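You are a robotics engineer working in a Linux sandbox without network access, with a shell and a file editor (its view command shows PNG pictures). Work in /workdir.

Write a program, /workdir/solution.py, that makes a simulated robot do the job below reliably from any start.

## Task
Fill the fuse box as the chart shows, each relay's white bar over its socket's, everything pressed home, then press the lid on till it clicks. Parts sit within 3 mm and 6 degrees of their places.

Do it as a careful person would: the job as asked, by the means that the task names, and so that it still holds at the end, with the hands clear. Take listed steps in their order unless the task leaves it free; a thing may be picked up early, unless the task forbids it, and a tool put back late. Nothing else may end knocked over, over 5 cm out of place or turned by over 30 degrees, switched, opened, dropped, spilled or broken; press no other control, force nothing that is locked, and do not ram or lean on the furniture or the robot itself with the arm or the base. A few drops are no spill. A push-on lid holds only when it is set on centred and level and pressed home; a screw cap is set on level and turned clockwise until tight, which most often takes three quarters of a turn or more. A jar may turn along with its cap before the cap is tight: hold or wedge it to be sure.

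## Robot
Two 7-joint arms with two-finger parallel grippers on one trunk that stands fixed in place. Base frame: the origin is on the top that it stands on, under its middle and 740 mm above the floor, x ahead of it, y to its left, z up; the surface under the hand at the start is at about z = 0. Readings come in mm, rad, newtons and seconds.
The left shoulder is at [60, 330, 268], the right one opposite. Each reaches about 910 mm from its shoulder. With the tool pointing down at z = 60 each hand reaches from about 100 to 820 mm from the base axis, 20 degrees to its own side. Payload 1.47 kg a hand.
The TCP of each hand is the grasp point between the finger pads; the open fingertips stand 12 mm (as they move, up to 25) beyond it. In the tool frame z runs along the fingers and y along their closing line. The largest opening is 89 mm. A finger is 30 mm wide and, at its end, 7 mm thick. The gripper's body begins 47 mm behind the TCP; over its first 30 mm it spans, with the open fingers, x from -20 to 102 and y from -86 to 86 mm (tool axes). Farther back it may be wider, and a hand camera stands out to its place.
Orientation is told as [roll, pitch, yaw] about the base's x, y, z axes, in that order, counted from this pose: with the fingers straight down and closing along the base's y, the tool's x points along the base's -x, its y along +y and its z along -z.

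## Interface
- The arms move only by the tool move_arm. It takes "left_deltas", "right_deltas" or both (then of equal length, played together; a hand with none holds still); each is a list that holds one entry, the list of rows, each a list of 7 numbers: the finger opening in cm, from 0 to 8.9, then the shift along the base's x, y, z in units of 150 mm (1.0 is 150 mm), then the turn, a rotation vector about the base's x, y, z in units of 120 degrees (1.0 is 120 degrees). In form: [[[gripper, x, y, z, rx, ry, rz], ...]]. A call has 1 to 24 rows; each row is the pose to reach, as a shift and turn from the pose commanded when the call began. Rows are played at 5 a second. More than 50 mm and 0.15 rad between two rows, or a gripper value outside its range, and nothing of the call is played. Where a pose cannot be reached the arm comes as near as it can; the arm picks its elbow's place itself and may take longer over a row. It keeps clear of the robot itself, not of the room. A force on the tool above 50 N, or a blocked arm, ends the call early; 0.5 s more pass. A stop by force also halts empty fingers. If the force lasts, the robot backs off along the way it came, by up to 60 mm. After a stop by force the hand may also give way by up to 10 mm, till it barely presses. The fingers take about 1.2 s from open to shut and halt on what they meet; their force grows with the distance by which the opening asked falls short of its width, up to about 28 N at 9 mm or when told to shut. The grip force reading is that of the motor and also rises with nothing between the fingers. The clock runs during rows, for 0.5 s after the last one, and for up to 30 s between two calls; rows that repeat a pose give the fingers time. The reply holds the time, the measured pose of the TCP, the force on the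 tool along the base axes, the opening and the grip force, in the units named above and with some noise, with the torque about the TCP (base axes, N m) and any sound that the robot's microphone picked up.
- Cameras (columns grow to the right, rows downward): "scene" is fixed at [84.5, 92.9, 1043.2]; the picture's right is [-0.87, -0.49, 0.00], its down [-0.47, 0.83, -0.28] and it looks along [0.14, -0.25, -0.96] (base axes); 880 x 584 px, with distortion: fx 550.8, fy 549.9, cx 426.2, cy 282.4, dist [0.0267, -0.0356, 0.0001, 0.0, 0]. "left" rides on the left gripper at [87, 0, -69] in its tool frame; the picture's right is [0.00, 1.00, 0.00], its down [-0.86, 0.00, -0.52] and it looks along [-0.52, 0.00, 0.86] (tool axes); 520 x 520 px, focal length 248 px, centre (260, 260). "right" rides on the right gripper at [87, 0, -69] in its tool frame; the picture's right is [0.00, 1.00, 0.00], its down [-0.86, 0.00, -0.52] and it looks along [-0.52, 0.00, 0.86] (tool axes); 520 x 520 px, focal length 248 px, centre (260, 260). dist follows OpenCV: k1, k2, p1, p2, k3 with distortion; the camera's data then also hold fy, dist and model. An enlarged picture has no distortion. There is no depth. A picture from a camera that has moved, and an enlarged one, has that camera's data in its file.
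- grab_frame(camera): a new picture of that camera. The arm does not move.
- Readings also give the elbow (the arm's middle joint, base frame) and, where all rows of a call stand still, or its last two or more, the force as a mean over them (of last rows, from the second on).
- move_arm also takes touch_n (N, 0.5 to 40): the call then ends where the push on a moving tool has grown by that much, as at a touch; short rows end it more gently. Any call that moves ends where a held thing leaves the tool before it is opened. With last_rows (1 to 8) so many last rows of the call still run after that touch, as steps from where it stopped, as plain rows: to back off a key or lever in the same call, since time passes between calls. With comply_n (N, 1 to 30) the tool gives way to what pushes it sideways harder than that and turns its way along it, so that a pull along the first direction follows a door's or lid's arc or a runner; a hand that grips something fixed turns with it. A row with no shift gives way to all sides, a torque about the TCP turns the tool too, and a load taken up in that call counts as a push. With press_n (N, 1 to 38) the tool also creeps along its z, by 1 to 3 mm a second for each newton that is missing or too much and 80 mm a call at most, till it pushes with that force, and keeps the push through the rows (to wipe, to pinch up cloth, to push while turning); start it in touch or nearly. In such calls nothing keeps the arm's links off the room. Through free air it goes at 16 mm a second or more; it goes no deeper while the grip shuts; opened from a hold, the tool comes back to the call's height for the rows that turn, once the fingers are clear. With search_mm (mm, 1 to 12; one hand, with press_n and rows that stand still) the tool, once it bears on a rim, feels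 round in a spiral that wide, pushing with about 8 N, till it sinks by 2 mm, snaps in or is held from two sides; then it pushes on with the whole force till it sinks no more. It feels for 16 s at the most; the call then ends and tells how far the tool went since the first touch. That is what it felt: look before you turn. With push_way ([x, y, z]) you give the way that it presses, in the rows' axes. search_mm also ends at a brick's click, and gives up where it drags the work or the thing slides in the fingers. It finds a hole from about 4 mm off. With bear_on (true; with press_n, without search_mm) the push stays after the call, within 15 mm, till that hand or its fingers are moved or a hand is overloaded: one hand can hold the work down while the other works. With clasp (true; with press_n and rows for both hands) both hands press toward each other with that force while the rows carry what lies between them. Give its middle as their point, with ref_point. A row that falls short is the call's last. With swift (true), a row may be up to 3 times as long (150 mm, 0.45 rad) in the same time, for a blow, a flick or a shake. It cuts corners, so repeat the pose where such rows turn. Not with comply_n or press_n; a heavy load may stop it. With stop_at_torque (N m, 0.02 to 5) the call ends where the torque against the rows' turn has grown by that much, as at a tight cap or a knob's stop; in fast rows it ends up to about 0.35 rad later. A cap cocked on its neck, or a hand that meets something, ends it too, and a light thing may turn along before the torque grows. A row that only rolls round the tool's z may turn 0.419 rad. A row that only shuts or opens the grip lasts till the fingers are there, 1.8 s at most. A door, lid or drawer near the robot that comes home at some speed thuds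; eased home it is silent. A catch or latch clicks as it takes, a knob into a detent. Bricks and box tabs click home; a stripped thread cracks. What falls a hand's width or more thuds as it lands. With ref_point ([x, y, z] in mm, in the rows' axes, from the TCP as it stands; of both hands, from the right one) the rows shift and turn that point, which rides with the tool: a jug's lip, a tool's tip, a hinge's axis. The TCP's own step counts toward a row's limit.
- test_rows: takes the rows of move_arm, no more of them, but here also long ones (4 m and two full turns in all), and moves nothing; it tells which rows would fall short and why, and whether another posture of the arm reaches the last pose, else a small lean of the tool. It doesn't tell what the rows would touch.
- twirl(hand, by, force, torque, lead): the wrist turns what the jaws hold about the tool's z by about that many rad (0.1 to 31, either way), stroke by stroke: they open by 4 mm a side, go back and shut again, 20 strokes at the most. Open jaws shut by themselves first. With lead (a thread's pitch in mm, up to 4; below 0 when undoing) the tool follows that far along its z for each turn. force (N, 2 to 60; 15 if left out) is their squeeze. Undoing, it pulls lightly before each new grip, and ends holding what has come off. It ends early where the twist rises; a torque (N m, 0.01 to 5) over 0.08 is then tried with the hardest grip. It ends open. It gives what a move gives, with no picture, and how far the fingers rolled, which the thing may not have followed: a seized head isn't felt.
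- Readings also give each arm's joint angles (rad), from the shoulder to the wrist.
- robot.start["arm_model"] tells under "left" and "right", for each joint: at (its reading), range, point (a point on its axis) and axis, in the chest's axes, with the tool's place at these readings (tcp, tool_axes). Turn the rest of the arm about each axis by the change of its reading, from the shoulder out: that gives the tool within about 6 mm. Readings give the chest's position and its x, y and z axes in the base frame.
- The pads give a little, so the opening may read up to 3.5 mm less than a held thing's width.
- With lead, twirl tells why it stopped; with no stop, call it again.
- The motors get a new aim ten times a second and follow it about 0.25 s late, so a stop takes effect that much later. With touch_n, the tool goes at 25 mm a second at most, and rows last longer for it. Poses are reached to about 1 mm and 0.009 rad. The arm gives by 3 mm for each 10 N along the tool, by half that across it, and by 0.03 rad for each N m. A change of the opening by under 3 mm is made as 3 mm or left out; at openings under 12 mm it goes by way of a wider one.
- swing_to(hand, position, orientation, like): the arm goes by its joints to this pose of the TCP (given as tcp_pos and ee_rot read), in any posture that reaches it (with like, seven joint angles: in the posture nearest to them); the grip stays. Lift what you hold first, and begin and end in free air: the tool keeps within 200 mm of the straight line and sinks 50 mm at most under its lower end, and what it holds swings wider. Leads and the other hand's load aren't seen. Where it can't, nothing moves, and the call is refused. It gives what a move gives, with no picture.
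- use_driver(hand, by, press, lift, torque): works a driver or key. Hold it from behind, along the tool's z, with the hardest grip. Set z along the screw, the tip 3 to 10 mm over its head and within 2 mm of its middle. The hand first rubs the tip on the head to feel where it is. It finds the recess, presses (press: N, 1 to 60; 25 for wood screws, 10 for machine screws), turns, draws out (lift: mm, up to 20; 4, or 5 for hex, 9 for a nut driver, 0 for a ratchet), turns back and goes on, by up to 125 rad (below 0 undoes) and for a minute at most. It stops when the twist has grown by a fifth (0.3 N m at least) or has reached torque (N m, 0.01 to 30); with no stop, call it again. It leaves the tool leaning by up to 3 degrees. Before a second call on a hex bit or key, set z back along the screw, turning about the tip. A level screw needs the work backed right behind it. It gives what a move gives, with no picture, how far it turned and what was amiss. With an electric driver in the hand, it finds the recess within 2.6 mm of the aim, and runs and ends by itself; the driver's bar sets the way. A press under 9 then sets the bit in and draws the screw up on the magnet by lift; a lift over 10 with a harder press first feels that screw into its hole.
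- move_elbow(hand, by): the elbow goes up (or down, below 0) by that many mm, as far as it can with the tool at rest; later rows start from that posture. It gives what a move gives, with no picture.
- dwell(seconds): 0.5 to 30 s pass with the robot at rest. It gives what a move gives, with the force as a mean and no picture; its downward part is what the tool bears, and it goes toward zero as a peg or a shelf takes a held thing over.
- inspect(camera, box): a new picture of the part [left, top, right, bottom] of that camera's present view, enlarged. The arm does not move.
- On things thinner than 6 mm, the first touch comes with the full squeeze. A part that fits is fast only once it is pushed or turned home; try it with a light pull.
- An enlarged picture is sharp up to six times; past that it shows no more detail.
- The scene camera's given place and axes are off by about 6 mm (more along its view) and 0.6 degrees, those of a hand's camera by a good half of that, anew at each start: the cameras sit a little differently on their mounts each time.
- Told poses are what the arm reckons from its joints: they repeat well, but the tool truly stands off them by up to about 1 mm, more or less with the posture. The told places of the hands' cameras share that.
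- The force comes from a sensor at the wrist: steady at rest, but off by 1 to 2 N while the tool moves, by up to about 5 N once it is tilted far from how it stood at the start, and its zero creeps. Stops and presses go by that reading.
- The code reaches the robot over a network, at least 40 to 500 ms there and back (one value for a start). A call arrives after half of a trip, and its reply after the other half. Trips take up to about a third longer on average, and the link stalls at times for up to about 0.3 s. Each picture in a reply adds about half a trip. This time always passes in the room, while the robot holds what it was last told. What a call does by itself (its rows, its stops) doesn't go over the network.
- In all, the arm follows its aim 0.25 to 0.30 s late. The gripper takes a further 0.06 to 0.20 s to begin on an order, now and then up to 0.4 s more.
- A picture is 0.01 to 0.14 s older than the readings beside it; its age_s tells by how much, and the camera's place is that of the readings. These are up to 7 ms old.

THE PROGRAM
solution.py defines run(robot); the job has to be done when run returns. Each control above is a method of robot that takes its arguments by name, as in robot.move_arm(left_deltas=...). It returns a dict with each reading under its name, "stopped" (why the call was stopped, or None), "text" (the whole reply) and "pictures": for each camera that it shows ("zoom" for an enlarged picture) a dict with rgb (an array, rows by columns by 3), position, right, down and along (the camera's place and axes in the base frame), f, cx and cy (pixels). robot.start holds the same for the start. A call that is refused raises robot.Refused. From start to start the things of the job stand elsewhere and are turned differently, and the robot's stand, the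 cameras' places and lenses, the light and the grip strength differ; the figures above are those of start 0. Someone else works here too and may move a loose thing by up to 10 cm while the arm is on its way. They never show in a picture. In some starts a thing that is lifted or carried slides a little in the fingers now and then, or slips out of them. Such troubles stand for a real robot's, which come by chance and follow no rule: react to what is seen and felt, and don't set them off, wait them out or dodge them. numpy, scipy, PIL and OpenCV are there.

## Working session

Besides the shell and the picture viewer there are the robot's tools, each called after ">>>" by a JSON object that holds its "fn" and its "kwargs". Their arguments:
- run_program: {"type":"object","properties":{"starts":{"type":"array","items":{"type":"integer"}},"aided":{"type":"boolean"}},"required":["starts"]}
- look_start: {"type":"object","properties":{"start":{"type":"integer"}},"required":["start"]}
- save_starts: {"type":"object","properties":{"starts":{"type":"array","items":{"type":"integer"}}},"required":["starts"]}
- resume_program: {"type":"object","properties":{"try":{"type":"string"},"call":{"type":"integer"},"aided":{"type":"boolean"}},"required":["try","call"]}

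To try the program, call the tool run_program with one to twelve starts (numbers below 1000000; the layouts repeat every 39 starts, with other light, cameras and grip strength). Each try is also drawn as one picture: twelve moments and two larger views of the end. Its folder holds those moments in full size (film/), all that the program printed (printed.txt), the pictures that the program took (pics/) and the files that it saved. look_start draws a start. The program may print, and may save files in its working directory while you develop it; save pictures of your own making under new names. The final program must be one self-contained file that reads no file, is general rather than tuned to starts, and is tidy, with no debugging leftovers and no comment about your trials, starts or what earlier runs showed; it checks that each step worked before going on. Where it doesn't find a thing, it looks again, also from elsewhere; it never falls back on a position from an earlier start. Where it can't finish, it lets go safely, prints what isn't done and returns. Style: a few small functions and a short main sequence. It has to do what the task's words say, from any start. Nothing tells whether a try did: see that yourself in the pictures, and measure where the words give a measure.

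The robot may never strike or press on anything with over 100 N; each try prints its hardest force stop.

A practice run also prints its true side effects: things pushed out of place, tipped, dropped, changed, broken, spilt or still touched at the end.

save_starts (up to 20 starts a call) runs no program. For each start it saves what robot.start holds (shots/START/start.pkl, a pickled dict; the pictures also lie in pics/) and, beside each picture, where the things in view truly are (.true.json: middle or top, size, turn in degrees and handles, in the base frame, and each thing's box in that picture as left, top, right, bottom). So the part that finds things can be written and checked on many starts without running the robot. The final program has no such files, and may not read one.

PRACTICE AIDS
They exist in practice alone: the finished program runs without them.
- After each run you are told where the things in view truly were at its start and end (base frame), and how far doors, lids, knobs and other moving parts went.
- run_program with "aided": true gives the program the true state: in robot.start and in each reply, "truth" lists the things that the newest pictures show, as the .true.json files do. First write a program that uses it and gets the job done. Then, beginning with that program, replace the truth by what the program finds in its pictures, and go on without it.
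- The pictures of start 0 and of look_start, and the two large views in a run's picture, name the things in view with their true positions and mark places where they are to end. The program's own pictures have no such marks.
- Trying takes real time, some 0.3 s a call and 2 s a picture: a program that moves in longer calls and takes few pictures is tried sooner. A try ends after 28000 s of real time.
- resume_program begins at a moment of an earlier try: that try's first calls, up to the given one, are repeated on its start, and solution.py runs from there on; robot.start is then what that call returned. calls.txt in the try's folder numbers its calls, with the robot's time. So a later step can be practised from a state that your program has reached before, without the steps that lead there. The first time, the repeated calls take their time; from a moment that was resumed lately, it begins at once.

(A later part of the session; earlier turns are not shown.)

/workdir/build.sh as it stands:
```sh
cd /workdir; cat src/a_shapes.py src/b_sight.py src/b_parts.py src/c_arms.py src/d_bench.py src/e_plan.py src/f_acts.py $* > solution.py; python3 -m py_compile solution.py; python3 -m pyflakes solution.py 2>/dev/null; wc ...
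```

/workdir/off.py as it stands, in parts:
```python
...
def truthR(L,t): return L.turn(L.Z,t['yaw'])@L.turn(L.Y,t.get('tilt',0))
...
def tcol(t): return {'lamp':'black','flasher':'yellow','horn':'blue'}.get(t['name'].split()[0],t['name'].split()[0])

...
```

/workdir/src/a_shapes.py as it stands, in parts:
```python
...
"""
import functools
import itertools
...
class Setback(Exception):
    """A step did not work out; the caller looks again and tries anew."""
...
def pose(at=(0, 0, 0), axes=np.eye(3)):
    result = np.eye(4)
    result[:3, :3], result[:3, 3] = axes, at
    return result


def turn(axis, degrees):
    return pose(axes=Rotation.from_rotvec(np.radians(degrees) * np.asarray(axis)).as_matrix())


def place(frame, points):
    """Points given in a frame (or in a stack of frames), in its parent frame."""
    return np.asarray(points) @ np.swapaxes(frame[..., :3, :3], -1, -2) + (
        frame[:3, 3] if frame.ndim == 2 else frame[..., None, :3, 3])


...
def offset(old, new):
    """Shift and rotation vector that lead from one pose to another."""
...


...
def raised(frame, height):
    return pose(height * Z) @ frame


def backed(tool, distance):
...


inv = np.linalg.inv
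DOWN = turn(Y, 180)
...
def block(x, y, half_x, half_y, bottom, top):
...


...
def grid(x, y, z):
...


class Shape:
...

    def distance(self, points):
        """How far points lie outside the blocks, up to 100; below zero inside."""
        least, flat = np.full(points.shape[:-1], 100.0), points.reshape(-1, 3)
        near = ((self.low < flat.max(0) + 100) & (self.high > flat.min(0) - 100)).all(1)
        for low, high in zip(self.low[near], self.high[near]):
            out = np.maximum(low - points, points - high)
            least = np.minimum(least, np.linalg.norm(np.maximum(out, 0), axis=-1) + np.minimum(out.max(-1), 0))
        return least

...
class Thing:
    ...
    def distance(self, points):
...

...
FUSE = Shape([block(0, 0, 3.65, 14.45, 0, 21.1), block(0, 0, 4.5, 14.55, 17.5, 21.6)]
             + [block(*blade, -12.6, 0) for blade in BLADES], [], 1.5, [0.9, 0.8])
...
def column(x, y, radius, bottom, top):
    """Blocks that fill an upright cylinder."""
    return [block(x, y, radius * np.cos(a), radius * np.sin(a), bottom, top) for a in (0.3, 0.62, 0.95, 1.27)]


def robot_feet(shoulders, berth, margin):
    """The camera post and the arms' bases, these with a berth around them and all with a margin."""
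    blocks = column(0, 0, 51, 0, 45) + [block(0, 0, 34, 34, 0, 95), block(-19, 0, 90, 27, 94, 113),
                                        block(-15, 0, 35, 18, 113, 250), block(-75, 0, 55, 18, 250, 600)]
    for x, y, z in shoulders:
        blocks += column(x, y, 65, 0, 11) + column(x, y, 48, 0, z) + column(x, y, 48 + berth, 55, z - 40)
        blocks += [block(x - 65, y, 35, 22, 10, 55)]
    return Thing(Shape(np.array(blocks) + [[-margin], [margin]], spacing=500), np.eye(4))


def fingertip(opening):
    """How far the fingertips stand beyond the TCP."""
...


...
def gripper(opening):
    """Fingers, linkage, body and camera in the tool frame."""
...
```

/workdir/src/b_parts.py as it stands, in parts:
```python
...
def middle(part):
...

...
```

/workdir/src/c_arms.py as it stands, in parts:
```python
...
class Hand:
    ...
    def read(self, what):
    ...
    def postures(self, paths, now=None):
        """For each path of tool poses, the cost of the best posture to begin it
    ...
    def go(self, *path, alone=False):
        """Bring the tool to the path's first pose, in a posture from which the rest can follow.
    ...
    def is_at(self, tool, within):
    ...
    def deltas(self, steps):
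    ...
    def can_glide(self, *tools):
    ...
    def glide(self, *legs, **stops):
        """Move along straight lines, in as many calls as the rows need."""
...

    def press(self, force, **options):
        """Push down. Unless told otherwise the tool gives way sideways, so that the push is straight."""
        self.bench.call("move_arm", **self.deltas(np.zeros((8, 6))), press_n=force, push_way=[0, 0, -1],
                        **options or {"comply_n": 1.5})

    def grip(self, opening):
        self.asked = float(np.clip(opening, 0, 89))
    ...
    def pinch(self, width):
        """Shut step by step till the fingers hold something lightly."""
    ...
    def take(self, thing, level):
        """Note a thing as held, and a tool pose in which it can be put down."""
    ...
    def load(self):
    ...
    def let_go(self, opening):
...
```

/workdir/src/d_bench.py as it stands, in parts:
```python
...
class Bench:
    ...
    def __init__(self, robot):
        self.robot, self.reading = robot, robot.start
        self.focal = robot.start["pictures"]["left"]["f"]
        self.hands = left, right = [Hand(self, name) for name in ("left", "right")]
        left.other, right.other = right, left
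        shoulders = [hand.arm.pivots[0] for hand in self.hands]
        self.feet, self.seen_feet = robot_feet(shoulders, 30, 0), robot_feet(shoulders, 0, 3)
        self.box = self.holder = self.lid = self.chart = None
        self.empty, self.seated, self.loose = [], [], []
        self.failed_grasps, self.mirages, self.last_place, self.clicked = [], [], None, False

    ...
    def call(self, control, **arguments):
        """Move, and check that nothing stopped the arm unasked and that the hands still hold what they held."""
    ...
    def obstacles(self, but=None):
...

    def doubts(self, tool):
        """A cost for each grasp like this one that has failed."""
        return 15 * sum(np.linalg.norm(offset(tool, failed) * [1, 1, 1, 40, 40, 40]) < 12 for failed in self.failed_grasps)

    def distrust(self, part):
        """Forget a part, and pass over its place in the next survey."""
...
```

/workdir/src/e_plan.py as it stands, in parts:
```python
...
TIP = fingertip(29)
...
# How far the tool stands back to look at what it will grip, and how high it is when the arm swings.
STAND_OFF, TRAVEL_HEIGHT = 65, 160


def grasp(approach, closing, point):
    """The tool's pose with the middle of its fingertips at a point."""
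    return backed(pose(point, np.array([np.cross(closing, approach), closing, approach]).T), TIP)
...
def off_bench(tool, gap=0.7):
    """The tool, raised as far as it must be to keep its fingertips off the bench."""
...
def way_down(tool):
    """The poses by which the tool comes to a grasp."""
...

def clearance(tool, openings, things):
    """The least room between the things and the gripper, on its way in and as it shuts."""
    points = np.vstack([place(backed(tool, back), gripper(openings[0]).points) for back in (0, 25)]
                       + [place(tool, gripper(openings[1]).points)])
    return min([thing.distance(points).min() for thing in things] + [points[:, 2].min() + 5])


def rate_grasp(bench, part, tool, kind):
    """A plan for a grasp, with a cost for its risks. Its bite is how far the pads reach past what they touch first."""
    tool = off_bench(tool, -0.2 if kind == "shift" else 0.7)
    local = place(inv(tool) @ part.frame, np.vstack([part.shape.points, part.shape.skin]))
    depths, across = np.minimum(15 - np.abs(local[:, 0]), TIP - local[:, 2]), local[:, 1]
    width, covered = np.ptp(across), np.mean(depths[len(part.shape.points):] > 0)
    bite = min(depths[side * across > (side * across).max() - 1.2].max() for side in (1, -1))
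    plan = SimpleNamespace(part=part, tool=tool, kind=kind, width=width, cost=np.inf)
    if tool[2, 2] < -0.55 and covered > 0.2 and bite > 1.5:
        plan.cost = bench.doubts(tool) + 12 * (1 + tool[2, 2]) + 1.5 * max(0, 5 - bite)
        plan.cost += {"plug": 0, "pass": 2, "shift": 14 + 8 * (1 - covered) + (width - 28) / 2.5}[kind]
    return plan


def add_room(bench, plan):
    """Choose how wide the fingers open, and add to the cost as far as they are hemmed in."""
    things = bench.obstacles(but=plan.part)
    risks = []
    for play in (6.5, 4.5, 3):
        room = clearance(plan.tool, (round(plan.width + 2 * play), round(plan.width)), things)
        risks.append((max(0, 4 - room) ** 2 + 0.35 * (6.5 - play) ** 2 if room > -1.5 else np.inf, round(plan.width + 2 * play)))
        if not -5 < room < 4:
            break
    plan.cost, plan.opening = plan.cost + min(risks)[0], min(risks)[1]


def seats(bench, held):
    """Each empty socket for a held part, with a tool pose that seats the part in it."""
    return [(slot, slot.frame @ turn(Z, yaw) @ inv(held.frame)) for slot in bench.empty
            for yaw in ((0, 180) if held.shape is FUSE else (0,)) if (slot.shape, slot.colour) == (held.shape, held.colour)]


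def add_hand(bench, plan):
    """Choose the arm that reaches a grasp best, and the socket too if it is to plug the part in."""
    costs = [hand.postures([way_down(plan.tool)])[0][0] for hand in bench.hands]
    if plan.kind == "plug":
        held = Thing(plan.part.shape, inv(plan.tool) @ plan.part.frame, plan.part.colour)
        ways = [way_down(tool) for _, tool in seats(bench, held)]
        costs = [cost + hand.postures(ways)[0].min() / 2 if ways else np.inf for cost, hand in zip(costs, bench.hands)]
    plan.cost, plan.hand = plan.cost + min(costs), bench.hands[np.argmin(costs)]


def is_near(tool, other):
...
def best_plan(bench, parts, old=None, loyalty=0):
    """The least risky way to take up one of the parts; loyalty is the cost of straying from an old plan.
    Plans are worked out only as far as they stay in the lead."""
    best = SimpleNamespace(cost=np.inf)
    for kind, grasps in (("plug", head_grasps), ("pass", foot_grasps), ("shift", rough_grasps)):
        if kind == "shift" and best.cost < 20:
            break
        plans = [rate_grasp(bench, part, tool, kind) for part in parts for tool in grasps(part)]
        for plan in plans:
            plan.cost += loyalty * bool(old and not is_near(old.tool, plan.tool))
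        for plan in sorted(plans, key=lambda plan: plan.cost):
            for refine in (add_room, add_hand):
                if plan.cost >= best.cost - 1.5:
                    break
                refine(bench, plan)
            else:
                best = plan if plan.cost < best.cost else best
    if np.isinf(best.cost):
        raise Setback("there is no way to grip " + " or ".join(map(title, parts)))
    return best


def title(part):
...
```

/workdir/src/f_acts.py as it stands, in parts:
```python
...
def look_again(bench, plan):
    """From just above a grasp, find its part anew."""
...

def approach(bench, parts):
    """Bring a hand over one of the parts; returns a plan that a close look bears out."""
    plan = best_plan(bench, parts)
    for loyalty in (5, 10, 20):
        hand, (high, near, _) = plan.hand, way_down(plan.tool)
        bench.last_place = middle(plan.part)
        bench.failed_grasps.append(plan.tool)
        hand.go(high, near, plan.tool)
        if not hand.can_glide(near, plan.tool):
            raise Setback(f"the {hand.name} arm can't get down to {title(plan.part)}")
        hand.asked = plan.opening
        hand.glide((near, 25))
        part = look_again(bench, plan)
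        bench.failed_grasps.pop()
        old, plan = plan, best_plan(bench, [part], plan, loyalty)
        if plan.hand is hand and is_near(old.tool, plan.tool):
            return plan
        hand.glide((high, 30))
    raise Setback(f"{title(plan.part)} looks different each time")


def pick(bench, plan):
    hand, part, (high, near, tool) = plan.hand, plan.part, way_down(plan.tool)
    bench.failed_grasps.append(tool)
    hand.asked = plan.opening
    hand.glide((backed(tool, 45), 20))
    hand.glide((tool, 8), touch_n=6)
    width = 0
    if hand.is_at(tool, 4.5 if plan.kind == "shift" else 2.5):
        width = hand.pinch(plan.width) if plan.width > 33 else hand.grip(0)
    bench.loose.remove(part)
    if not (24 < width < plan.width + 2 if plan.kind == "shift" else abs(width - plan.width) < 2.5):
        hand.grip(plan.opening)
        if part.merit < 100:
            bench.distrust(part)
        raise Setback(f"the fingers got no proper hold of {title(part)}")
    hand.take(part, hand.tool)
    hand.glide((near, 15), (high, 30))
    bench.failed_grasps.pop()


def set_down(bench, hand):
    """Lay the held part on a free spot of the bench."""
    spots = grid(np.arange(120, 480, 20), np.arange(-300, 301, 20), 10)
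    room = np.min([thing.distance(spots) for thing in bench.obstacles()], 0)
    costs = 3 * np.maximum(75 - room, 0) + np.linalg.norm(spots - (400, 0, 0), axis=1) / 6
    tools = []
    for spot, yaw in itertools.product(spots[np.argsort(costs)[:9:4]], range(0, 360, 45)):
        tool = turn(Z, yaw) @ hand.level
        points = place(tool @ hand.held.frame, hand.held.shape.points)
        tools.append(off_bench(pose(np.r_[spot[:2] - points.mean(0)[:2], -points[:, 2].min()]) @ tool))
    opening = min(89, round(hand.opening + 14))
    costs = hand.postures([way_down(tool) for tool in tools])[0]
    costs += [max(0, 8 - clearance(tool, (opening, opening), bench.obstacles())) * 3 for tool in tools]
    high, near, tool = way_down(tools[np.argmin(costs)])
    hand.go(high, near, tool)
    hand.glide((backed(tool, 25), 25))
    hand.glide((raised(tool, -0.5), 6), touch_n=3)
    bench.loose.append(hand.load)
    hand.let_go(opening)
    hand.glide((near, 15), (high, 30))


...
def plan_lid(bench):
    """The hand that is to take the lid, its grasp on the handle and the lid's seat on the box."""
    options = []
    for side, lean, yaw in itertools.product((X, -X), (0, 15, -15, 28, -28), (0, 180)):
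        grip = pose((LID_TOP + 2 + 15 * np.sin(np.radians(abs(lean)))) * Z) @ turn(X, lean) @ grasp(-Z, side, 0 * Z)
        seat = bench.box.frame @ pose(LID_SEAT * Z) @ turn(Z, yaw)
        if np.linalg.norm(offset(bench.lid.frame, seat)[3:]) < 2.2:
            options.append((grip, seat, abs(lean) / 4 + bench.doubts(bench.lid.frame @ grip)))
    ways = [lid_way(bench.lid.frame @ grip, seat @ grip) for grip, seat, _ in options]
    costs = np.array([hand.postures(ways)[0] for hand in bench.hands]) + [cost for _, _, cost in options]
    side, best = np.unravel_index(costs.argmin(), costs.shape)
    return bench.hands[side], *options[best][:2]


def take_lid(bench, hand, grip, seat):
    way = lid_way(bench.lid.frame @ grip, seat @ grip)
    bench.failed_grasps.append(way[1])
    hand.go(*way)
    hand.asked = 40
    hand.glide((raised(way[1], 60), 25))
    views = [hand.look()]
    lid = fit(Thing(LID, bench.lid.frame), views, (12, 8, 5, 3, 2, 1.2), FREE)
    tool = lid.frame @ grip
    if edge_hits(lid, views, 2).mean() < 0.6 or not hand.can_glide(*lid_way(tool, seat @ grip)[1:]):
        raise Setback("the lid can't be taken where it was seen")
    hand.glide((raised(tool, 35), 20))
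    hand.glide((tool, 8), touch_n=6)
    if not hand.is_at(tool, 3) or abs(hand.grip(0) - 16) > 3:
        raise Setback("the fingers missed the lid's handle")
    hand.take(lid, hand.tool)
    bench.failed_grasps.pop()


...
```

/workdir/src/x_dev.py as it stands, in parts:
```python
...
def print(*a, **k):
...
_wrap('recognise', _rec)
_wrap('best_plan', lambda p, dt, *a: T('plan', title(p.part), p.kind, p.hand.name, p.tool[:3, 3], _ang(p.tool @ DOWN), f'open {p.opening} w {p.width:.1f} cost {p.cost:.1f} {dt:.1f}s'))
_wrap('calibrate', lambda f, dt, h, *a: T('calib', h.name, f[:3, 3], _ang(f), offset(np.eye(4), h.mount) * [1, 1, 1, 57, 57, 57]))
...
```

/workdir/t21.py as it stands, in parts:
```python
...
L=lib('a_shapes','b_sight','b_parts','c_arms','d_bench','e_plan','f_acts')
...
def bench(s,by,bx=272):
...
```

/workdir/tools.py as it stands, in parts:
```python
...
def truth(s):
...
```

```bash
cd /workdir; cat t21.py off.py t16.py; cat tools.py | head -30
```

```text
from off import *
import tools
L=lib('a_shapes','b_sight','b_parts','c_arms','d_bench','e_plan','f_acts')
class R: Refused=Exception
def bench(s,by,bx=272):
    R.start=tools.start(s); b=L.Bench(R); T=tools.truth(s)
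    b.box=L.Thing(L.BOX,L.pose((bx,by,0))); b.holder=L.Thing(L.HOLDER,L.pose((bx-6.7,by+264,0)))
    t=[t for t in T if 'lid' in t['name']][0]; b.lid=L.Thing(L.LID,L.pose([*t['centre'][:2],0])@L.turn(L.Z,t['yaw']-90))
    t=[t for t in T if 'chart' in t['name']][0]; b.chart=L.Thing(L.CHART,L.pose([*t['centre'][:2],0])@L.turn(L.Z,t['yaw']+90)@L.pose((-96.5,0,0))@L.CHART_SLOPE)
    b.empty=[L.Thing(L.FUSE,b.box.frame@L.pose(p)@L.turn(L.Z,90),c) for p,c in zip(L.FUSE_SOCKETS,'yellow red green blue orange green white'.split())]
    b.seated=[L.Thing(L.RELAY,b.box.frame@L.pose(p)) for p in L.RELAY_SOCKETS]
    b.loose=[L.Thing(L.FUSE,L.pose(t['centre'])@truthR(L,t)@L.pose((0,0,-4.45)),tcol(t)) for t in T if 'blade' in t['name']]
    return b
if __name__=='__main__':
    b=bench(9,-240)
    for p in b.loose:
        t=time.time(); q=L.best_plan(b,[p]); print(L.title(p),q.kind,q.hand.name,q.tool[:3,3],np.degrees(L.Rotation.from_matrix((q.tool@L.DOWN)[:3,:3]).as_euler('ZYX')),q.opening,round(q.width,1),round(q.cost,1),round(time.time()-t,1))
"""offline helpers"""
import pickle,sys,glob,time,types,numpy as np,cv2
np.set_printoptions(precision=2,suppress=True,linewidth=170)
def lib(*names):
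    m=types.ModuleType('lib'); 
    for n in names: exec(compile(open(f'/workdir/src/{n}.py').read(),f'/workdir/src/{n}.py','exec'),m.__dict__)
    return m
class FH:
    def __init__(s,name): s.name=name; s.mount=np.eye(4); s.grey=np.ones(3)
def mkview(L,e,hands):
    feet=L.robot_feet([(60,330,268),(60,-330,268)],0,3)
    v=L.View(e['pic'],hands[e['hand']],[L.Thing(L.gripper(round(float(e['open'][1]))),e['other']),feet])
    v.covers.append(L.Thing(L.gripper(round(float(e['open'][0]))),v.told@L.inv(L.CAMERA)))
    v.tag=e['tag']
    return v
def draw(L,v,things,size=520,others=(),col=(0,0,255)):
    im=cv2.resize(np.uint8(v.rgb[:,:,::-1]),(size,size),interpolation=cv2.INTER_CUBIC); s=size/len(v.rgb)
    for t in things:
        p=L.place(t.frame,t.shape.points); p=p[v.shows(p,(t,*others))]
        for x,y in (v.pixels(p)+.5)*s-.5: cv2.circle(im,(int(x*16),int(y*16)),12,col,-1,cv2.LINE_AA,4)
    cv2.putText(im,getattr(v,'tag',''),(4,14),0,0.5,(0,255,255),1)
    return im
def sheet(ims,cols,out='/workdir/v/a.jpg'):
    ims=list(ims)
    while len(ims)%cols: ims.append(ims[0]*0)
    cv2.imwrite(out,np.vstack([np.hstack(ims[i:i+cols]) for i in range(0,len(ims),cols)]),[1,92])

def load(L,f):
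    d=pickle.load(open(f,'rb')); H={n:FH(n) for n in ('left','right')}
    for n in H: H[n].mount=d['mounts'][n]
    V=[mkview(L,e,H) for e in d['log']]
    import tools; st=tools.start(0); A=[L.Arm(st['arm_model'][n],L.pose(st['chest position'])) for n in ('left','right')]
    for v,e in zip(V,d['log']):
        for k,n in enumerate(('left','right')):
            m=13 if n==e['hand'] else 21; v.covers.append(L.Balls(A[k].balls(e['q'][k][None])[0,:m],L.RADII[:m]+5))
    for v in V[:2]: v.hand.grey=np.median(v.rgb[v.bench_mask()],0)
    box=L.Thing(L.BOX,d['boxes']['left']); hol=L.fit(L.Thing(L.HOLDER,d['things']['holder']),[v for v in V if v.tag=='survey'],(8,5,3,2))
    lid=L.Thing(L.LID,d['things']['lid']); chart=L.Thing(L.CHART,d['things']['chart'])
    T=[t for t in d['truth'] if 'blade' in t['name'] or 'relay' in t['name']]
    return d,V,box,hol,lid,chart,T
def truthR(L,t): return L.turn(L.Z,t['yaw'])@L.turn(L.Y,t.get('tilt',0))
DATA=[f for f in sorted(glob.glob('/workdir/runs/008*/data.pkl')+glob.glob('/workdir/runs/011*/data.pkl')) if __import__('os').path.getsize(f)>1e6 and '008_start6' not in f]
cv2.setNumThreads(1)

def shapes_for(L,c): return [L.RELAY] if c=='black' else [L.FUSE,L.RELAY] if c in ('yellow','blue') else [L.FUSE]
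def tcol(t): return {'lamp':'black','flasher':'yellow','horn':'blue'}.get(t['name'].split()[0],t['name'].split()[0])

def kept(L,f):
    k=pickle.load(open(f,'rb')); h=FH('x'); h.mount=k['mount']; h.grey=k['grey']
    v=L.View.__new__(L.View); v.rgb=np.float32(k['rgb']); v.hand=h; v.told=k['told']; v.focal=k['focal']; v.centre=k['centre']
    v.covers=[L.Thing(L.gripper(round(k['open'][1])),k['tools'][1]),L.robot_feet([(60,330,268),(60,-330,268)],0,3),L.Thing(L.gripper(round(k['open'][0])),v.told@L.inv(L.CAMERA))]
    v.tag=f.split('/')[-2][:11].replace('start','')+' '+f[-8:-4]
    return k,v
def draw2(L,v,t,others=(),crop=None,size=520):
    im=cv2.resize(np.uint8(v.rgb[:,:,::-1]),(1040,1040),interpolation=cv2.INTER_CUBIC); p=(v.pixels(v.edges(t,others,1)[0])+.5)*2-.5
    for x,y in p: cv2.circle(im,(int(x*16),int(y*16)),20,(0,0,255),-1,cv2.LINE_AA,4)
    c=(p.max(0)+p.min(0))/2; r=int(np.ptp(p,axis=0).max()/2+25); im=cv2.getRectSubPix(im,(2*r,2*r),tuple(map(float,c))); im=cv2.resize(im,(size,size),interpolation=cv2.INTER_AREA)
    cv2.putText(im,getattr(v,'tag',''),(4,14),0,0.5,(0,255,255),1); return im
from off import *
L=lib('a_shapes','b_sight','b_parts','c_arms')
for f in DATA:
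    d,V,box,hol,lid,chart,T=load(L,f)
    for v in V: v.hand.mount=np.eye(4)
    b=L.locate(L.BOX,V[:2]); h=L.locate(L.HOLDER,V[:2],[b]); l=L.locate(L.LID,V[:2],[b,h]); c=L.locate(L.CHART,V[2:3],[b])
    print(f[14:-9],[x and round(float(L.edge_hits(x,vs,3,o).mean()),2) for x,vs,o in ((b,V[:2],[]),(h,V[:2],[b]),(l,V[:2],[b,h]),(c,V[2:3],[b]))], l and (l.frame-lid.frame)[:2,3])
import pickle, json, numpy as np, cv2
def start(s): return pickle.load(open(f'/workdir/shots/{s}/start.pkl','rb'))
def truth(s):
    out=[]
    for c in ('scene','left','right'):
        for t in json.load(open(f'/workdir/shots/{s}/pics/000_{c}.true.json'))['things']:
            if not any(o['name']==t['name'] and np.linalg.norm(np.subtract(o['centre'],t['centre']))<2 for o in out): out.append(t)
    return out
```

```bash
cd /workdir; python3 - <<'E'
import re
def sub(f,a,b,n=1):
    s=open(f).read(); assert s.count(a)>=1,(f,a); open(f,'w').write(s.replace(a,b) if n==0 else s.replace(a,b,n))
A,C,D,E,F='src/a_shapes.py src/c_arms.py src/d_bench.py src/e_plan.py src/f_acts.py'.split()
sub(A,"for a in (0.3, 0.62, 0.95, 1.27)]","for a in np.linspace(0.2, 1.37, 7)]")
sub(A,"column(x, y, 65, 0, 11) + column(x, y, 48, 0, z) + column(x, y, 48 + berth, 55, z - 40)\n        blocks += [block(x - 65, y, 35, 22, 10, 55)]",
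      "column(x, y, 65, 0, 11) + column(x, y, 48, 0, z) + column(x, y, 48 + berth, 55, z - 40)\n        blocks += [block(x - 65, y, 35, 22, 10, 55)]")
sub(C,'''    def press(self, force, **options):
        """Push down. Unless told otherwise the tool gives way sideways, so that the push is straight."""
        self.bench.call("move_arm", **self.deltas(np.zeros((8, 6))), press_n=force, push_way=[0, 0, -1],
                        **options or {"comply_n": 1.5})
''','''    def press(self, force, **options):
        """Push down, or pull up with a force below zero.
        Unless told otherwise the tool gives way sideways, so that the push is straight."""
        self.bench.call("move_arm", **self.deltas(np.zeros((8, 6))), press_n=abs(force),
                        push_way=[0, 0, -1 if force > 0 else 1], **options or {"comply_n": 1.5})
''')
sub(D,'''    def doubts(self, tool):
        """A cost for each grasp like this one that has failed."""
        return 15 * sum(np.linalg.norm(offset(tool, failed) * [1, 1, 1, 40, 40, 40]) < 12 for failed in self.failed_grasps)
''','''    def doubts(self, kind, tool):
        """A cost for each try of this kind that has failed here, more if it was just like this one."""
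        steps = [offset(tool, failed) for was, failed in self.failures if was == kind]
        return sum(5 * (np.linalg.norm(step[:3]) < 40) + 10 * (np.linalg.norm(step * [1, 1, 1, 40, 40, 40]) < 12) for step in steps)

    def crowding(self, spots, but=None):
        """A cost for each spot of the bench as a place to pick a part up from."""
        cost = np.linalg.norm(spots[..., :2] - (400, 0), axis=-1) / 60
        for height, wanted in ((8, 50), (60, 75), (130, 120)):
            points = spots * (1, 1, 0) + height * Z
            cost += np.maximum(wanted - np.min([thing.distance(points, wanted) for thing in self.obstacles(but)], 0), 0) / 6
        return cost
''')
sub(D,"self.failed_grasps, self.mirages","self.failures, self.mirages")
sub(A,'''    def distance(self, points):
        """How far points lie outside the blocks, up to 100; below zero inside."""
        least, flat = np.full(points.shape[:-1], 100.0), points.reshape(-1, 3)
        near = ((self.low < flat.max(0) + 100) & (self.high > flat.min(0) - 100)).all(1)
''','''    def distance(self, points, limit=100):
        """How far points lie outside the blocks, up to a limit; below zero inside."""
        least, flat = np.full(points.shape[:-1], float(limit)), points.reshape(-1, 3)
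        near = ((self.low < flat.max(0) + limit) & (self.high > flat.min(0) - limit)).all(1)
''')
sub(A,'''    def distance(self, points):
        return self.shape.distance(place(inv(self.frame), points))''','''    def distance(self, points, limit=100):
        return self.shape.distance(place(inv(self.frame), points), limit)''')
s=open(E).read()
a=s.index('def clearance'); b=s.index('def seats')
s=s[:a]+'''def clearance(tool, openings, things):
    """The least room, up to 10, between the things and the gripper, on its way in and as it shuts."""
    points = np.vstack([place(backed(tool, back), gripper(openings[0]).points) for back in (0, 25)]
                       + [place(tool, gripper(openings[1]).points)])
    return min([thing.distance(points, 10).min() for thing in things] + [points[:, 2].min() + 5])


def new_plan(bench, part, kind, path, width, cost):
    """A plan to deal with a part: the tool's poses at the work, the width to grip and a cost for the risks."""
    cost += bench.doubts(kind, path[0]) + 12 * (1 + path[0][2, 2])
    return SimpleNamespace(part=part, kind=kind, path=path, tool=path[0], width=width, cost=cost)


def grasp_plans(bench, part, kind):
    """Plans to grip a part. A grasp's bite is how far the pads reach past what they touch first."""
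    for tool in {"plug": head_grasps, "pass": foot_grasps, "shift": rough_grasps}[kind](part):
        tool = off_bench(tool, -0.2 if kind == "shift" else 0.7)
        local = place(inv(tool) @ part.frame, np.vstack([part.shape.points, part.shape.skin]))
        depths, across = np.minimum(15 - np.abs(local[:, 0]), TIP - local[:, 2]), local[:, 1]
        width, covered = np.ptp(across), np.mean(depths[len(part.shape.points):] > 0)
        bite = min(depths[side * across > (side * across).max() - 1.2].max() for side in (1, -1))
        if tool[2, 2] < -0.55 and covered > 0.2 and bite > 1.5:
            cost = 1.5 * max(0, 5 - bite) + (8 * (1 - covered) + max(width - 28, 0) / 2.5) * (kind == "shift")
            yield new_plan(bench, part, kind, [tool], width, KINDS[kind] + cost)


def drag_plans(bench, part, kind):
    """Plans to slide a fuse over the bench into the open, under the tips of the shut fingers."""
    points = place(part.frame, part.shape.points)[::3]
    if part.shape is not FUSE or points[:, 2].min() > 4:
        return
    slides = np.arange(0, 201, 8)[:, None, None] * [turn(Z, heading)[:3, 0] for heading in range(0, 360, 15)]
    room = np.min([thing.distance(points + slides[:, :, None], 5).min(2) for thing in bench.obstacles(part)], 0)
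    free = np.logical_and.accumulate(room > np.minimum(room[0], 4) - 0.7, 0)
    costs = np.where(free, bench.crowding(middle(part) + slides, part) + np.linalg.norm(slides, axis=2) / 100, np.inf)
    for heading in np.argsort(costs.min(0))[:5:2]:
        cost, slide = costs[:, heading].min(), slides[costs[:, heading].argmin(), heading]
        if cost > costs[0, 0] - 1:
            break
        for yaw, (axis, lean) in itertools.product(range(0, 360, 30), [(X, 0), *itertools.product((X, Y), (18, -18, 33, -33))]):
            tool = turn(Z, yaw) @ turn(axis, lean) @ DOWN
            tips = place(tool, grid([-15, 15], [-6.3, 6.3], fingertip(0)))
            touch = tips[tips[:, 2] < tips[:, 2].min() + 0.1].mean(0)
            tool = pose(np.r_[middle(part)[:2], points[:, 2].max()] - touch) @ tool
            path = [pose(share * slide) @ tool for share in (0, 0.2, 0.45, 0.7, 1)]
            yield new_plan(bench, part, kind, path, 0, KINDS[kind] + cost / 3)


def add_room(bench, plan):
    """Choose how wide the fingers open, and add to the cost as far as they are hemmed in."""
    things, plays, risks = bench.obstacles(plan.part), (6.5, 4.5, 3) if plan.width else (0,), []
    for play in plays:
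        opening = round(plan.width + 2 * play)
        room = min(clearance(tool, (opening, round(plan.width)), things) for tool in plan.path)
        risks.append((max(0, 4 - room) ** 2 + 0.35 * (plays[0] - play) ** 2 if room > -1.5 else np.inf, opening))
        if not -5 < room < 4:
            break
    plan.cost, plan.opening = plan.cost + min(risks)[0], min(risks)[1]


'''+s[b:]
s=s.replace("costs = [hand.postures([way_down(plan.tool)])[0][0] for hand in bench.hands]","costs = [hand.postures([way_down(plan.tool) + plan.path[2::2]])[0][0] for hand in bench.hands]")
s=s.replace('''    for kind, grasps in (("plug", head_grasps), ("pass", foot_grasps), ("shift", rough_grasps)):
        if kind == "shift" and best.cost < 20:
            break
        plans = [rate_grasp(bench, part, tool, kind) for part in parts for tool in grasps(part)]
''','''    for kind, least in KINDS.items():
        if best.cost < least + 3:
            break
        plans = [plan for part in parts for plan in (drag_plans if kind == "drag" else grasp_plans)(bench, part, kind)]
''')
s=s.replace('''STAND_OFF, TRAVEL_HEIGHT = 65, 160
''','''STAND_OFF, TRAVEL_HEIGHT = 65, 160
# What can be done with a part, and the least that it costs: plug it in, pass it to the
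# other hand for that, or first drag or lift it to a better place.
KINDS = {"plug": 0, "pass": 2, "drag": 9, "shift": 15}
''')
open(E,'w').write(s)

s=open(F).read()
a=s.index('def approach'); b=s.index('def set_down')
s=s[:a]+'''def approach(bench, parts):
    """Bring a hand over one of the parts; returns a plan that a close look bears out."""
    plan = best_plan(bench, parts)
    for loyalty in (5, 10, 20):
        hand, (high, near, _) = plan.hand, way_down(plan.tool)
        bench.last_place = middle(plan.part)
        with bench.trying(plan.kind, plan.tool):
            hand.go(high, near, *plan.path[::2])
            hand.asked = plan.opening
            hand.glide((near, 25))
            part = look_again(bench, plan)
        old, plan = plan, best_plan(bench, [part], plan, loyalty)
        if plan.hand is hand and is_near(old.tool, plan.tool):
            return plan
        hand.glide((high, 30))
    raise Setback(f"{title(plan.part)} looks different each time")


def reach(plan):
    """Set the fingers and go down to a part, gently."""
    hand = plan.hand
    hand.asked = plan.opening
    hand.glide((backed(plan.tool, 45), 20))
    if not hand.can_glide(*plan.path):
        raise Setback(f"the {hand.name} arm can't get down to {title(plan.part)}")
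    hand.glide((raised(plan.tool, -3 * (plan.kind == "drag")), 6), touch_n=3 if plan.kind == "drag" else 6)


def drag(bench, plan):
    hand, end = plan.hand, plan.path[-1]
    reach(plan)
    if not hand.is_at(plan.tool, 6):
        raise Setback(f"the fingertips did not get to {title(plan.part)}")
    hand.glide((end, 6), press_n=3.5, push_way=[0, 0, -1])
    plan.part.frame = end @ inv(plan.tool) @ plan.part.frame
    hand.glide((raised(hand.tool, 30), 15), (way_down(end)[0], 30))


def lift(hand):
    """Lift the held part. If it sticks in the holder, draw it out with a slow and steady pull."""
    start = hand.tool
    hand.glide((backed(start, 20), 10), touch_n=10)
    for _ in range(40):
        if np.linalg.norm(offset(start, hand.tool)[:3]) > 16:
            return hand.glide((backed(hand.tool, 45), 15), (way_down(start)[0], 30))
        hand.press(-26)
    stuck = hand.held
    hand.let_go(42)
    raise Setback(f"{title(stuck)} is stuck")


def pick(bench, plan):
    hand, part, width = plan.hand, plan.part, 0
    reach(plan)
    if hand.is_at(plan.tool, 4.5 if plan.kind == "shift" else 2.5):
        width = hand.pinch(plan.width) if plan.width > 33 else hand.grip(0)
    bench.loose.remove(part)
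    if not (min(24, plan.width - 2) < width < plan.width + 2 if plan.kind == "shift" else abs(width - plan.width) < 2.5):
        hand.grip(plan.opening)
        if part.merit < 100:
            bench.distrust(part)
        raise Setback(f"the fingers got no proper hold of {title(part)}")
    hand.take(part, hand.tool)
    lift(hand)


'''+s[b:]
s=s.replace('''    room = np.min([thing.distance(spots) for thing in bench.obstacles()], 0)
    costs = 3 * np.maximum(75 - room, 0) + np.linalg.norm(spots - (400, 0, 0), axis=1) / 6
    tools = []
    for spot, yaw in itertools.product(spots[np.argsort(costs)[:9:4]], range(0, 360, 45)):
''','''    tools = []
    for spot, yaw in itertools.product(spots[np.argsort(bench.crowding(spots))[:9:4]], range(0, 360, 45)):
''')
s=s.replace('''    pick(bench, plan)
    if plan.kind == "shift":
        set_down(bench, plan.hand)
    else:
''','''    with bench.trying(plan.kind, plan.tool):
        (drag if plan.kind == "drag" else pick)(bench, plan)
    if plan.kind == "shift":
        set_down(bench, plan.hand)
    elif plan.kind != "drag":
''')
s=s.replace("bench.doubts(bench.lid.frame @ grip)",'bench.doubts("lid", bench.lid.frame @ grip)')
s=s.replace("    bench.failed_grasps.append(way[1])\n","").replace("    hand.take(lid, hand.tool)\n    bench.failed_grasps.pop()\n","    hand.take(lid, hand.tool)\n")
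s=s.replace("    take_lid(bench, hand, grip, seat)\n",'    with bench.trying("lid", bench.lid.frame @ grip):\n        take_lid(bench, hand, grip, seat)\n')
open(F,'w').write(s)
sub(D,'''    def doubts(self''','''    @contextlib.contextmanager
    def trying(self, kind, tool):
        """Note a try as failed unless it runs to its end."""
        self.failures.append((kind, tool))
        yield
        self.failures.pop()

    def doubts(self''')
sub(A,"import functools","import contextlib\nimport functools")
E
sh build.sh; grep -n failed_grasps src/*.py
cat > t22.py <<'E'
from t21 import *
import os
if not os.path.exists('boxes.pkl'):
    out={}
    for s in range(39):
        T=tools.truth(s); sp={t['name']:t['centre'] for t in T}
        ref={'black wire spool':(715,90),'yellow wire spool':(735,200),'red wire spool':(720,310),'insulating tape':(710,-600),'torch':(700,-760),'notebook':(660,680)}
        d=[np.subtract(sp[k][:2],v) for k,v in ref.items() if k in sp]
        out[s]=np.array([272,-240])+d[0] if d else None
        print(s,out[s],len(d),len([t for t in T if 'blade' in t['name'] or 'relay' in t['name']]),any('lid' in k for k in sp),any('chart' in k for k in sp),end=' | ')
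    pickle.dump(out,open('boxes.pkl','wb'))
E
python3 t22.py
```

```text
1625 solution.py
0 [ 272. -240.] 2 11 True True | 1 [ 272. -240.] 2 11 True True | 2 [ 272. -140.] 3 11 True True | 3 [ 272. -140.] 3 11 True True | 4 [ 222. -190.] 3 11 True True | 5 [272. -40.] 2 11 True True | 6 [ 272. -240.] 1 11 True True | 7 [ 272. -190.] 1 10 True True | 8 [272.  60.] 5 9 True True | 9 [ 272. -240.] 3 11 True True | 10 [ 272. -240.] 2 11 True True | 11 [ 272. -190.] 1 11 True True | 12 [ 272. -240.] 3 11 True True | 13 [ 272. -240.] 2 11 True True | 14 None 0 11 True True | 15 [ 272. -140.] 1 11 True True | 16 [ 272. -240.] 3 11 True True | 17 [272.  60.] 3 9 True True | 18 [ 272. -140.] 2 11 True True | 19 [ 272. -140.] 3 11 True True | 20 [ 272. -240.] 1 11 True True | 21 [ 272. -140.] 2 9 True True | 22 [ 272. -240.] 3 11 True True | 23 [ 272. -240.] 1 11 True True | 24 [272. -40.] 1 11 True True | 25 [ 222. -190.] 3 11 True True | 26 [ 272. -240.] 1 11 True True | 27 [ 272. -240.] 3 11 False True | 28 None 0 10 True True | 29 None 0 10 True True | 30 [ 272. -190.] 1 11 True True | 31 [222. 110.] 4 10 True True | 32 [ 272. -240.] 2 11 True True | 33 None 0 11 True True | 34 [ 272. -240.] 2 11 True True | 35 [ 272. -140.] 1 11 True True | 36 [ 272. -140.] 3 11 True True | 37 [ 272. -240.] 3 11 True True | 38 [ 272. -190.] 2 11 True True | 
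```

```bash
cd /workdir; cat > t23.py <<'E'
from t21 import *
B=pickle.load(open('boxes.pkl','rb'))
def full(s):
    b=bench(s,B[s][1],B[s][0]); T=tools.truth(s)
    b.empty=[L.Thing(L.RELAY,b.box.frame@L.pose(p),c) for p,c in zip(L.RELAY_SOCKETS,'black yellow black blue'.split())]+b.empty; b.seated=[]
    for t in T:
        if 'relay' in t['name']:
            b.loose.append(L.Thing(L.RELAY,L.pose(t['centre'])@truthR(L,t)@L.turn(L.Z,90)@L.pose((0,0,-6.65)),tcol(t)))
    if s==6:
        p=[p for p in b.loose if L.middle(p)[2]>15 and p.shape is L.FUSE][0]
        p.frame=L.pose((204.5,-285.3,25),L.Rotation.from_euler('ZYX',[.5,8.7,33],degrees=True).as_matrix())@L.pose(-L.FUSE.centre)
    return b
def ang(f): return np.degrees(L.Rotation.from_matrix((f@L.DOWN)[:3,:3]).as_euler('ZYX')).round()
for s in map(int,sys.argv[1:]):
    if B[s] is None or s==27: continue
    b=full(s); t00=time.time()
    for shape in (L.RELAY,L.FUSE):
        for _ in range(16):
            parts=[p for p in b.loose if p.shape is shape]
            if not parts: break
            t=time.time()
            try: q=L.best_plan(b,parts)
            except L.Setback as e: print(s,'FAIL',e,[L.middle(p).round() for p in parts]); break
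            if q.cost>12 or q.kind in('drag','shift'): print(s,L.title(q.part)[4:],q.kind,q.hand.name[0],L.middle(q.part).round(),ang(q.tool),(q.path[-1]-q.tool)[:2,3].round(),q.opening,f'c{q.cost:.0f} {time.time()-t:.0f}s',flush=True)
            if q.kind=='drag':
                q.part.frame=q.path[-1]@L.inv(q.tool)@q.part.frame
                if abs(q.part.frame[2,2])>.1: q.part.frame=L.pose([*L.middle(q.part)[:2],4.2])@L.turn(L.Y,87)@L.pose(-L.FUSE.centre)
            elif q.kind=='shift':
                sp=L.grid(np.arange(120,480,20),np.arange(-300,301,20),10); sp=sp[b.crowding(sp).argmin()]
                q.part.frame=L.pose((sp-L.middle(q.part))*(1,1,0))@q.part.frame
            else:
                b.loose.remove(q.part); sl=[x for x in b.empty if (x.shape,x.colour)==(shape,q.part.colour)][0]; b.empty.remove(sl); b.seated.append(sl)
E
(python3 t23.py $(seq 0 2 38) > v/e.txt 2>&1 &  python3 t23.py $(seq 1 2 37) > v/o.txt 2>&1; wait); cat v/e.txt v/o.txt | sort -n -s | sed 's/\. / /g; s/\.\]/]/g; s/  */ /g'
```

```text
0 black relay shift r [85 47 25] [-91 -15 0] [0 0] 41 c21 1s
0 green fuse drag l [ 291 -107 7] [60 -0 0] [128 0] 0 c11 2s
0 green fuse drag l [ 68 -192 4] [-150 -18 0] [57 57] 0 c13 3s
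0 yellow fuse drag l [ 171 -285 4] [180 0 33] [-37 139] 0 c15 7s
0 orange fuse drag l [ 175 -321 4] [180 0 33] [-48 178] 0 c18 8s
1 green fuse drag l [ 80 -42 4] [120 -18 0] [ 52 -90] 0 c13 1s
2 black relay shift r [ 386 -209 14] [-153 -0 0] [0 0] 41 c21 1s
2 green fuse drag r [144 56 4] [-150 -0 0] [ 0 64] 0 c12 1s
2 green fuse drag r [184 39 4] [-150 -0 0] [-52 90] 0 c12 1s
2 orange fuse drag l [ 164 -212 4] [ 0 -0 0] [-40 69] 0 c12 1s
2 white fuse drag r [119 211 4] [-150 -0 -18] [ 23 -85] 0 c13 2s
3 black relay plug l [176 257 25] [155 -0 0] [0 0] 41 c14 0s
3 blue relay shift l [395 -96 14] [108 -15 0] [0 0] 41 c21 1s
3 orange fuse drag l [354 -90 4] [ 0 -0 0] [56 97] 0 c11 0s
4 black relay plug l [ 51 -80 25] [58 0 0] [0 0] 41 c20 0s
4 green fuse drag l [200 -53 5] [60 -0 0] [168 0] 0 c11 1s
4 orange fuse drag l [ 110 -235 4] [150 0 33] [-25 93] 0 c15 17s
4 yellow fuse drag l [ 40 216 4] [-150 0 -33] [ 44 -76] 0 c17 10s
5 yellow relay shift r [293 87 25] [-115 -15 0] [0 0] 41 c21 1s
5 white fuse drag r [132 198 4] [30 -0 0] [ 0 -56] 0 c12 1s
6 yellow relay shift l [ 153 -276 25] [-173 -15 0] [0 0] 41 c23 2s
6 green fuse drag l [ 204 -285 25] [120 -0 0] [-84 145] 0 c13 2s
6 blue fuse drag r [57 65 4] [-120 -18 0] [68 68] 0 c13 4s
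6 green fuse drag l [107 -23 4] [180 -18 0] [ 27 -100] 0 c13 3s
7 blue relay plug l [255 -52 25] [30 0 -0] [0 0] 41 c17 0s
8 black relay shift r [133 264 25] [101 -30 -0] [0 0] 41 c23 2s
8 green fuse drag l [360 254 4] [-150 -0 0] [28 48] 0 c12 1s
8 blue fuse drag r [115 13 4] [-90 0 -18] [ 0 128] 0 c13 3s
9 red fuse drag l [311 -99 4] [-150 -0 0] [104 0] 0 c11 1s
9 blue fuse drag r [190 41 4] [-90 -0 0] [-48 83] 0 c12 1s
9 green fuse drag r [61 68 4] [-120 -18 0] [68 68] 0 c13 3s
9 orange fuse drag l [ 148 -254 4] [150 -0 18] [-31 116] 0 c15 6s
10 blue relay shift l [ 125 -212 25] [126 15 0] [0 0] 41 c20 1s
10 red fuse drag l [ 61 -69 4] [120 -18 0] [ 68 -68] 0 c13 2s
11 red fuse drag l [ 113 -182 4] [ 0 -0 0] [10 39] 0 c12 3s
11 green fuse drag r [315 -66 4] [-90 18 0] [96 0] 0 c12 4s
11 orange fuse drag l [ 71 -96 4] [30 -0 0] [ 45 -45] 0 c13 2s
11 white fuse shift r [280 83 24] [161 -0 0] [0 0] 42 c22 1s
12 yellow relay plug r [185 58 25] [132 -0 0] [0 0] 41 c17 0s
12 blue fuse drag l [351 55 4] [-150 -0 0] [ 51 -51] 0 c11 1s
12 orange fuse drag r [ 380 -223 4] [-150 -0 0] [ 33 124] 0 c11 1s
12 white fuse drag l [ 181 -110 4] [-150 -0 0] [-55 -32] 0 c12 0s
13 red fuse drag l [ 149 -220 4] [-150 -18 0] [-21 77] 0 c13 2s
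15 black relay shift l [296 -9 25] [53 15 -0] [0 0] 41 c21 2s
15 green fuse drag r [122 251 4] [-120 -0 -33] [ -0 -112] 0 c15 9s
16 green fuse drag l [ 225 -102 4] [30 -0 0] [-72 0] 0 c12 1s
16 orange fuse drag l [ 159 -263 4] [120 -0 18] [-33 124] 0 c14 3s
17 black relay shift r [154 252 25] [-173 -15 0] [0 0] 41 c20 0s
17 green fuse drag r [186 182 4] [-150 -0 0] [-69 -40] 0 c12 1s
17 orange fuse drag r [139 38 4] [-150 -0 0] [-27 100] 0 c12 0s
18 red fuse drag l [115 -85 4] [90 -0 0] [ -0 -56] 0 c13 1s
19 blue relay pass l [278 3 17] [90 -9 -0] [0 0] 41 c17 0s
19 black relay shift r [135 261 25] [120 -30 0] [0 0] 41 c23 2s
19 orange fuse drag l [ 98 -48 4] [ 0 18 0] [ 25 -93] 0 c13 1s
20 black relay shift r [ 380 -358 14] [-134 -0 0] [0 0] 41 c19 0s
20 orange fuse drag l [ 382 -158 4] [-150 -0 0] [ 35 131] 0 c11 0s
21 blue fuse drag l [ 197 -320 4] [150 -0 18] [176 0] 0 c13 2s
22 black relay shift r [ 378 -192 14] [-103 -0 0] [0 0] 41 c19 1s
22 black relay shift l [ 183 -281 25] [144 -15 0] [0 0] 41 c22 2s
23 red fuse drag l [ 362 -148 4] [-150 -0 0] [ 39 147] 0 c11 0s
24 black relay plug l [343 84 25] [95 0 0] [0 0] 37 c19 0s
24 red fuse drag r [ 98 212 4] [-150 -0 -18] [ 44 -76] 0 c13 1s
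25 yellow fuse drag l [ 99 -138 4] [120 -0 0] [-40 0] 0 c13 1s
25 red fuse drag l [ 129 -140 4] [-150 -0 0] [-40 0] 0 c13 0s
26 orange fuse drag l [ 236 -101 4] [60 -0 0] [176 0] 0 c11 1s
26 green fuse drag l [ 91 -66 4] [-150 -0 -18] [ 40 -69] 0 c13 2s
30 yellow relay shift r [ 90 213 25] [142 -15 0] [0 0] 41 c21 0s
30 green fuse drag l [289 -66 6] [ 0 -0 -18] [116 31] 0 c11 1s
31 green fuse pass r [126 234 4] [88 -3 0] [0 0] 35 c13 1s
31 yellow fuse drag r [118 -10 4] [ 0 33 0] [-39 147] 0 c15 15s
31 red fuse drag r [ -4 232 4] [30 -0 18] [ 91 -91] 0 c17 11s
32 yellow relay shift l [ 221 -102 14] [ 99 -15 -0] [0 0] 56 c26 5s
32 white fuse drag l [ 371 -177 4] [-150 -0 0] [ 43 162] 0 c11 1s
32 yellow fuse drag r [ 89 -11 4] [180 -18 0] [ 60 -104] 0 c15 9s
32 orange fuse drag l [ 159 -273 4] [ 0 0 -33] [-35 131] 0 c14 6s
34 white fuse drag r [286 166 4] [ 0 -0 0] [96 0] 0 c12 1s
34 green fuse drag r [ 377 -220 4] [-150 -0 0] [ 0 200] 0 c12 0s
35 black relay shift l [ 149 -235 25] [-153 -15 0] [0 0] 41 c20 0s
35 white fuse drag l [ 81 -43 4] [120 -18 0] [ 48 -83] 0 c13 2s
36 black relay shift r [65 57 25] [-79 -15 0] [0 0] 41 c20 0s
36 orange fuse drag r [325 4 4] [ 0 -0 0] [88 0] 0 c11 1s
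36 blue fuse drag l [149 -44 4] [-150 -0 0] [-25 -93] 0 c12 1s
36 red fuse drag r [142 215 4] [-150 -0 -18] [ -0 -72] 0 c13 2s
37 blue relay plug r [ 373 -278 25] [-0 0 0] [0 0] 41 c15 0s
37 black relay shift r [ 383 -205 14] [-82 -0 0] [0 0] 41 c22 1s
37 white fuse drag r [119 59 4] [ 0 -0 0] [19 70] 0 c12 1s
37 green fuse drag l [ 251 -104 6] [-150 -0 0] [-104 0] 0 c13 2s
37 orange fuse drag l [ 99 -32 4] [180 -18 0] [ 27 -100] 0 c13 3s
37 red fuse drag l [ 191 -253 4] [-30 18 -0] [-64 111] 0 c14 3s
38 black relay shift l [184 -42 14] [40 -0 0] [0 0] 41 c18 0s
38 orange fuse drag l [ 360 -210 4] [-150 -0 0] [ 52 193] 0 c11 1s
38 yellow fuse drag l [ 90 -13 4] [ 0 33 0] [ 33 -124] 0 c14 5s
```

```bash
cd /workdir; sed -i "s/f'open {p.opening} w {p.width:.1f} cost/f'{(p.path[-1] - p.tool)[:2, 3].round() if len(p.path) > 1 else str()} open {p.opening} w {p.width:.1f} cost/" src/x_dev.py; sh build.sh src/x_dev.py
```

```text
1714 solution.py
```

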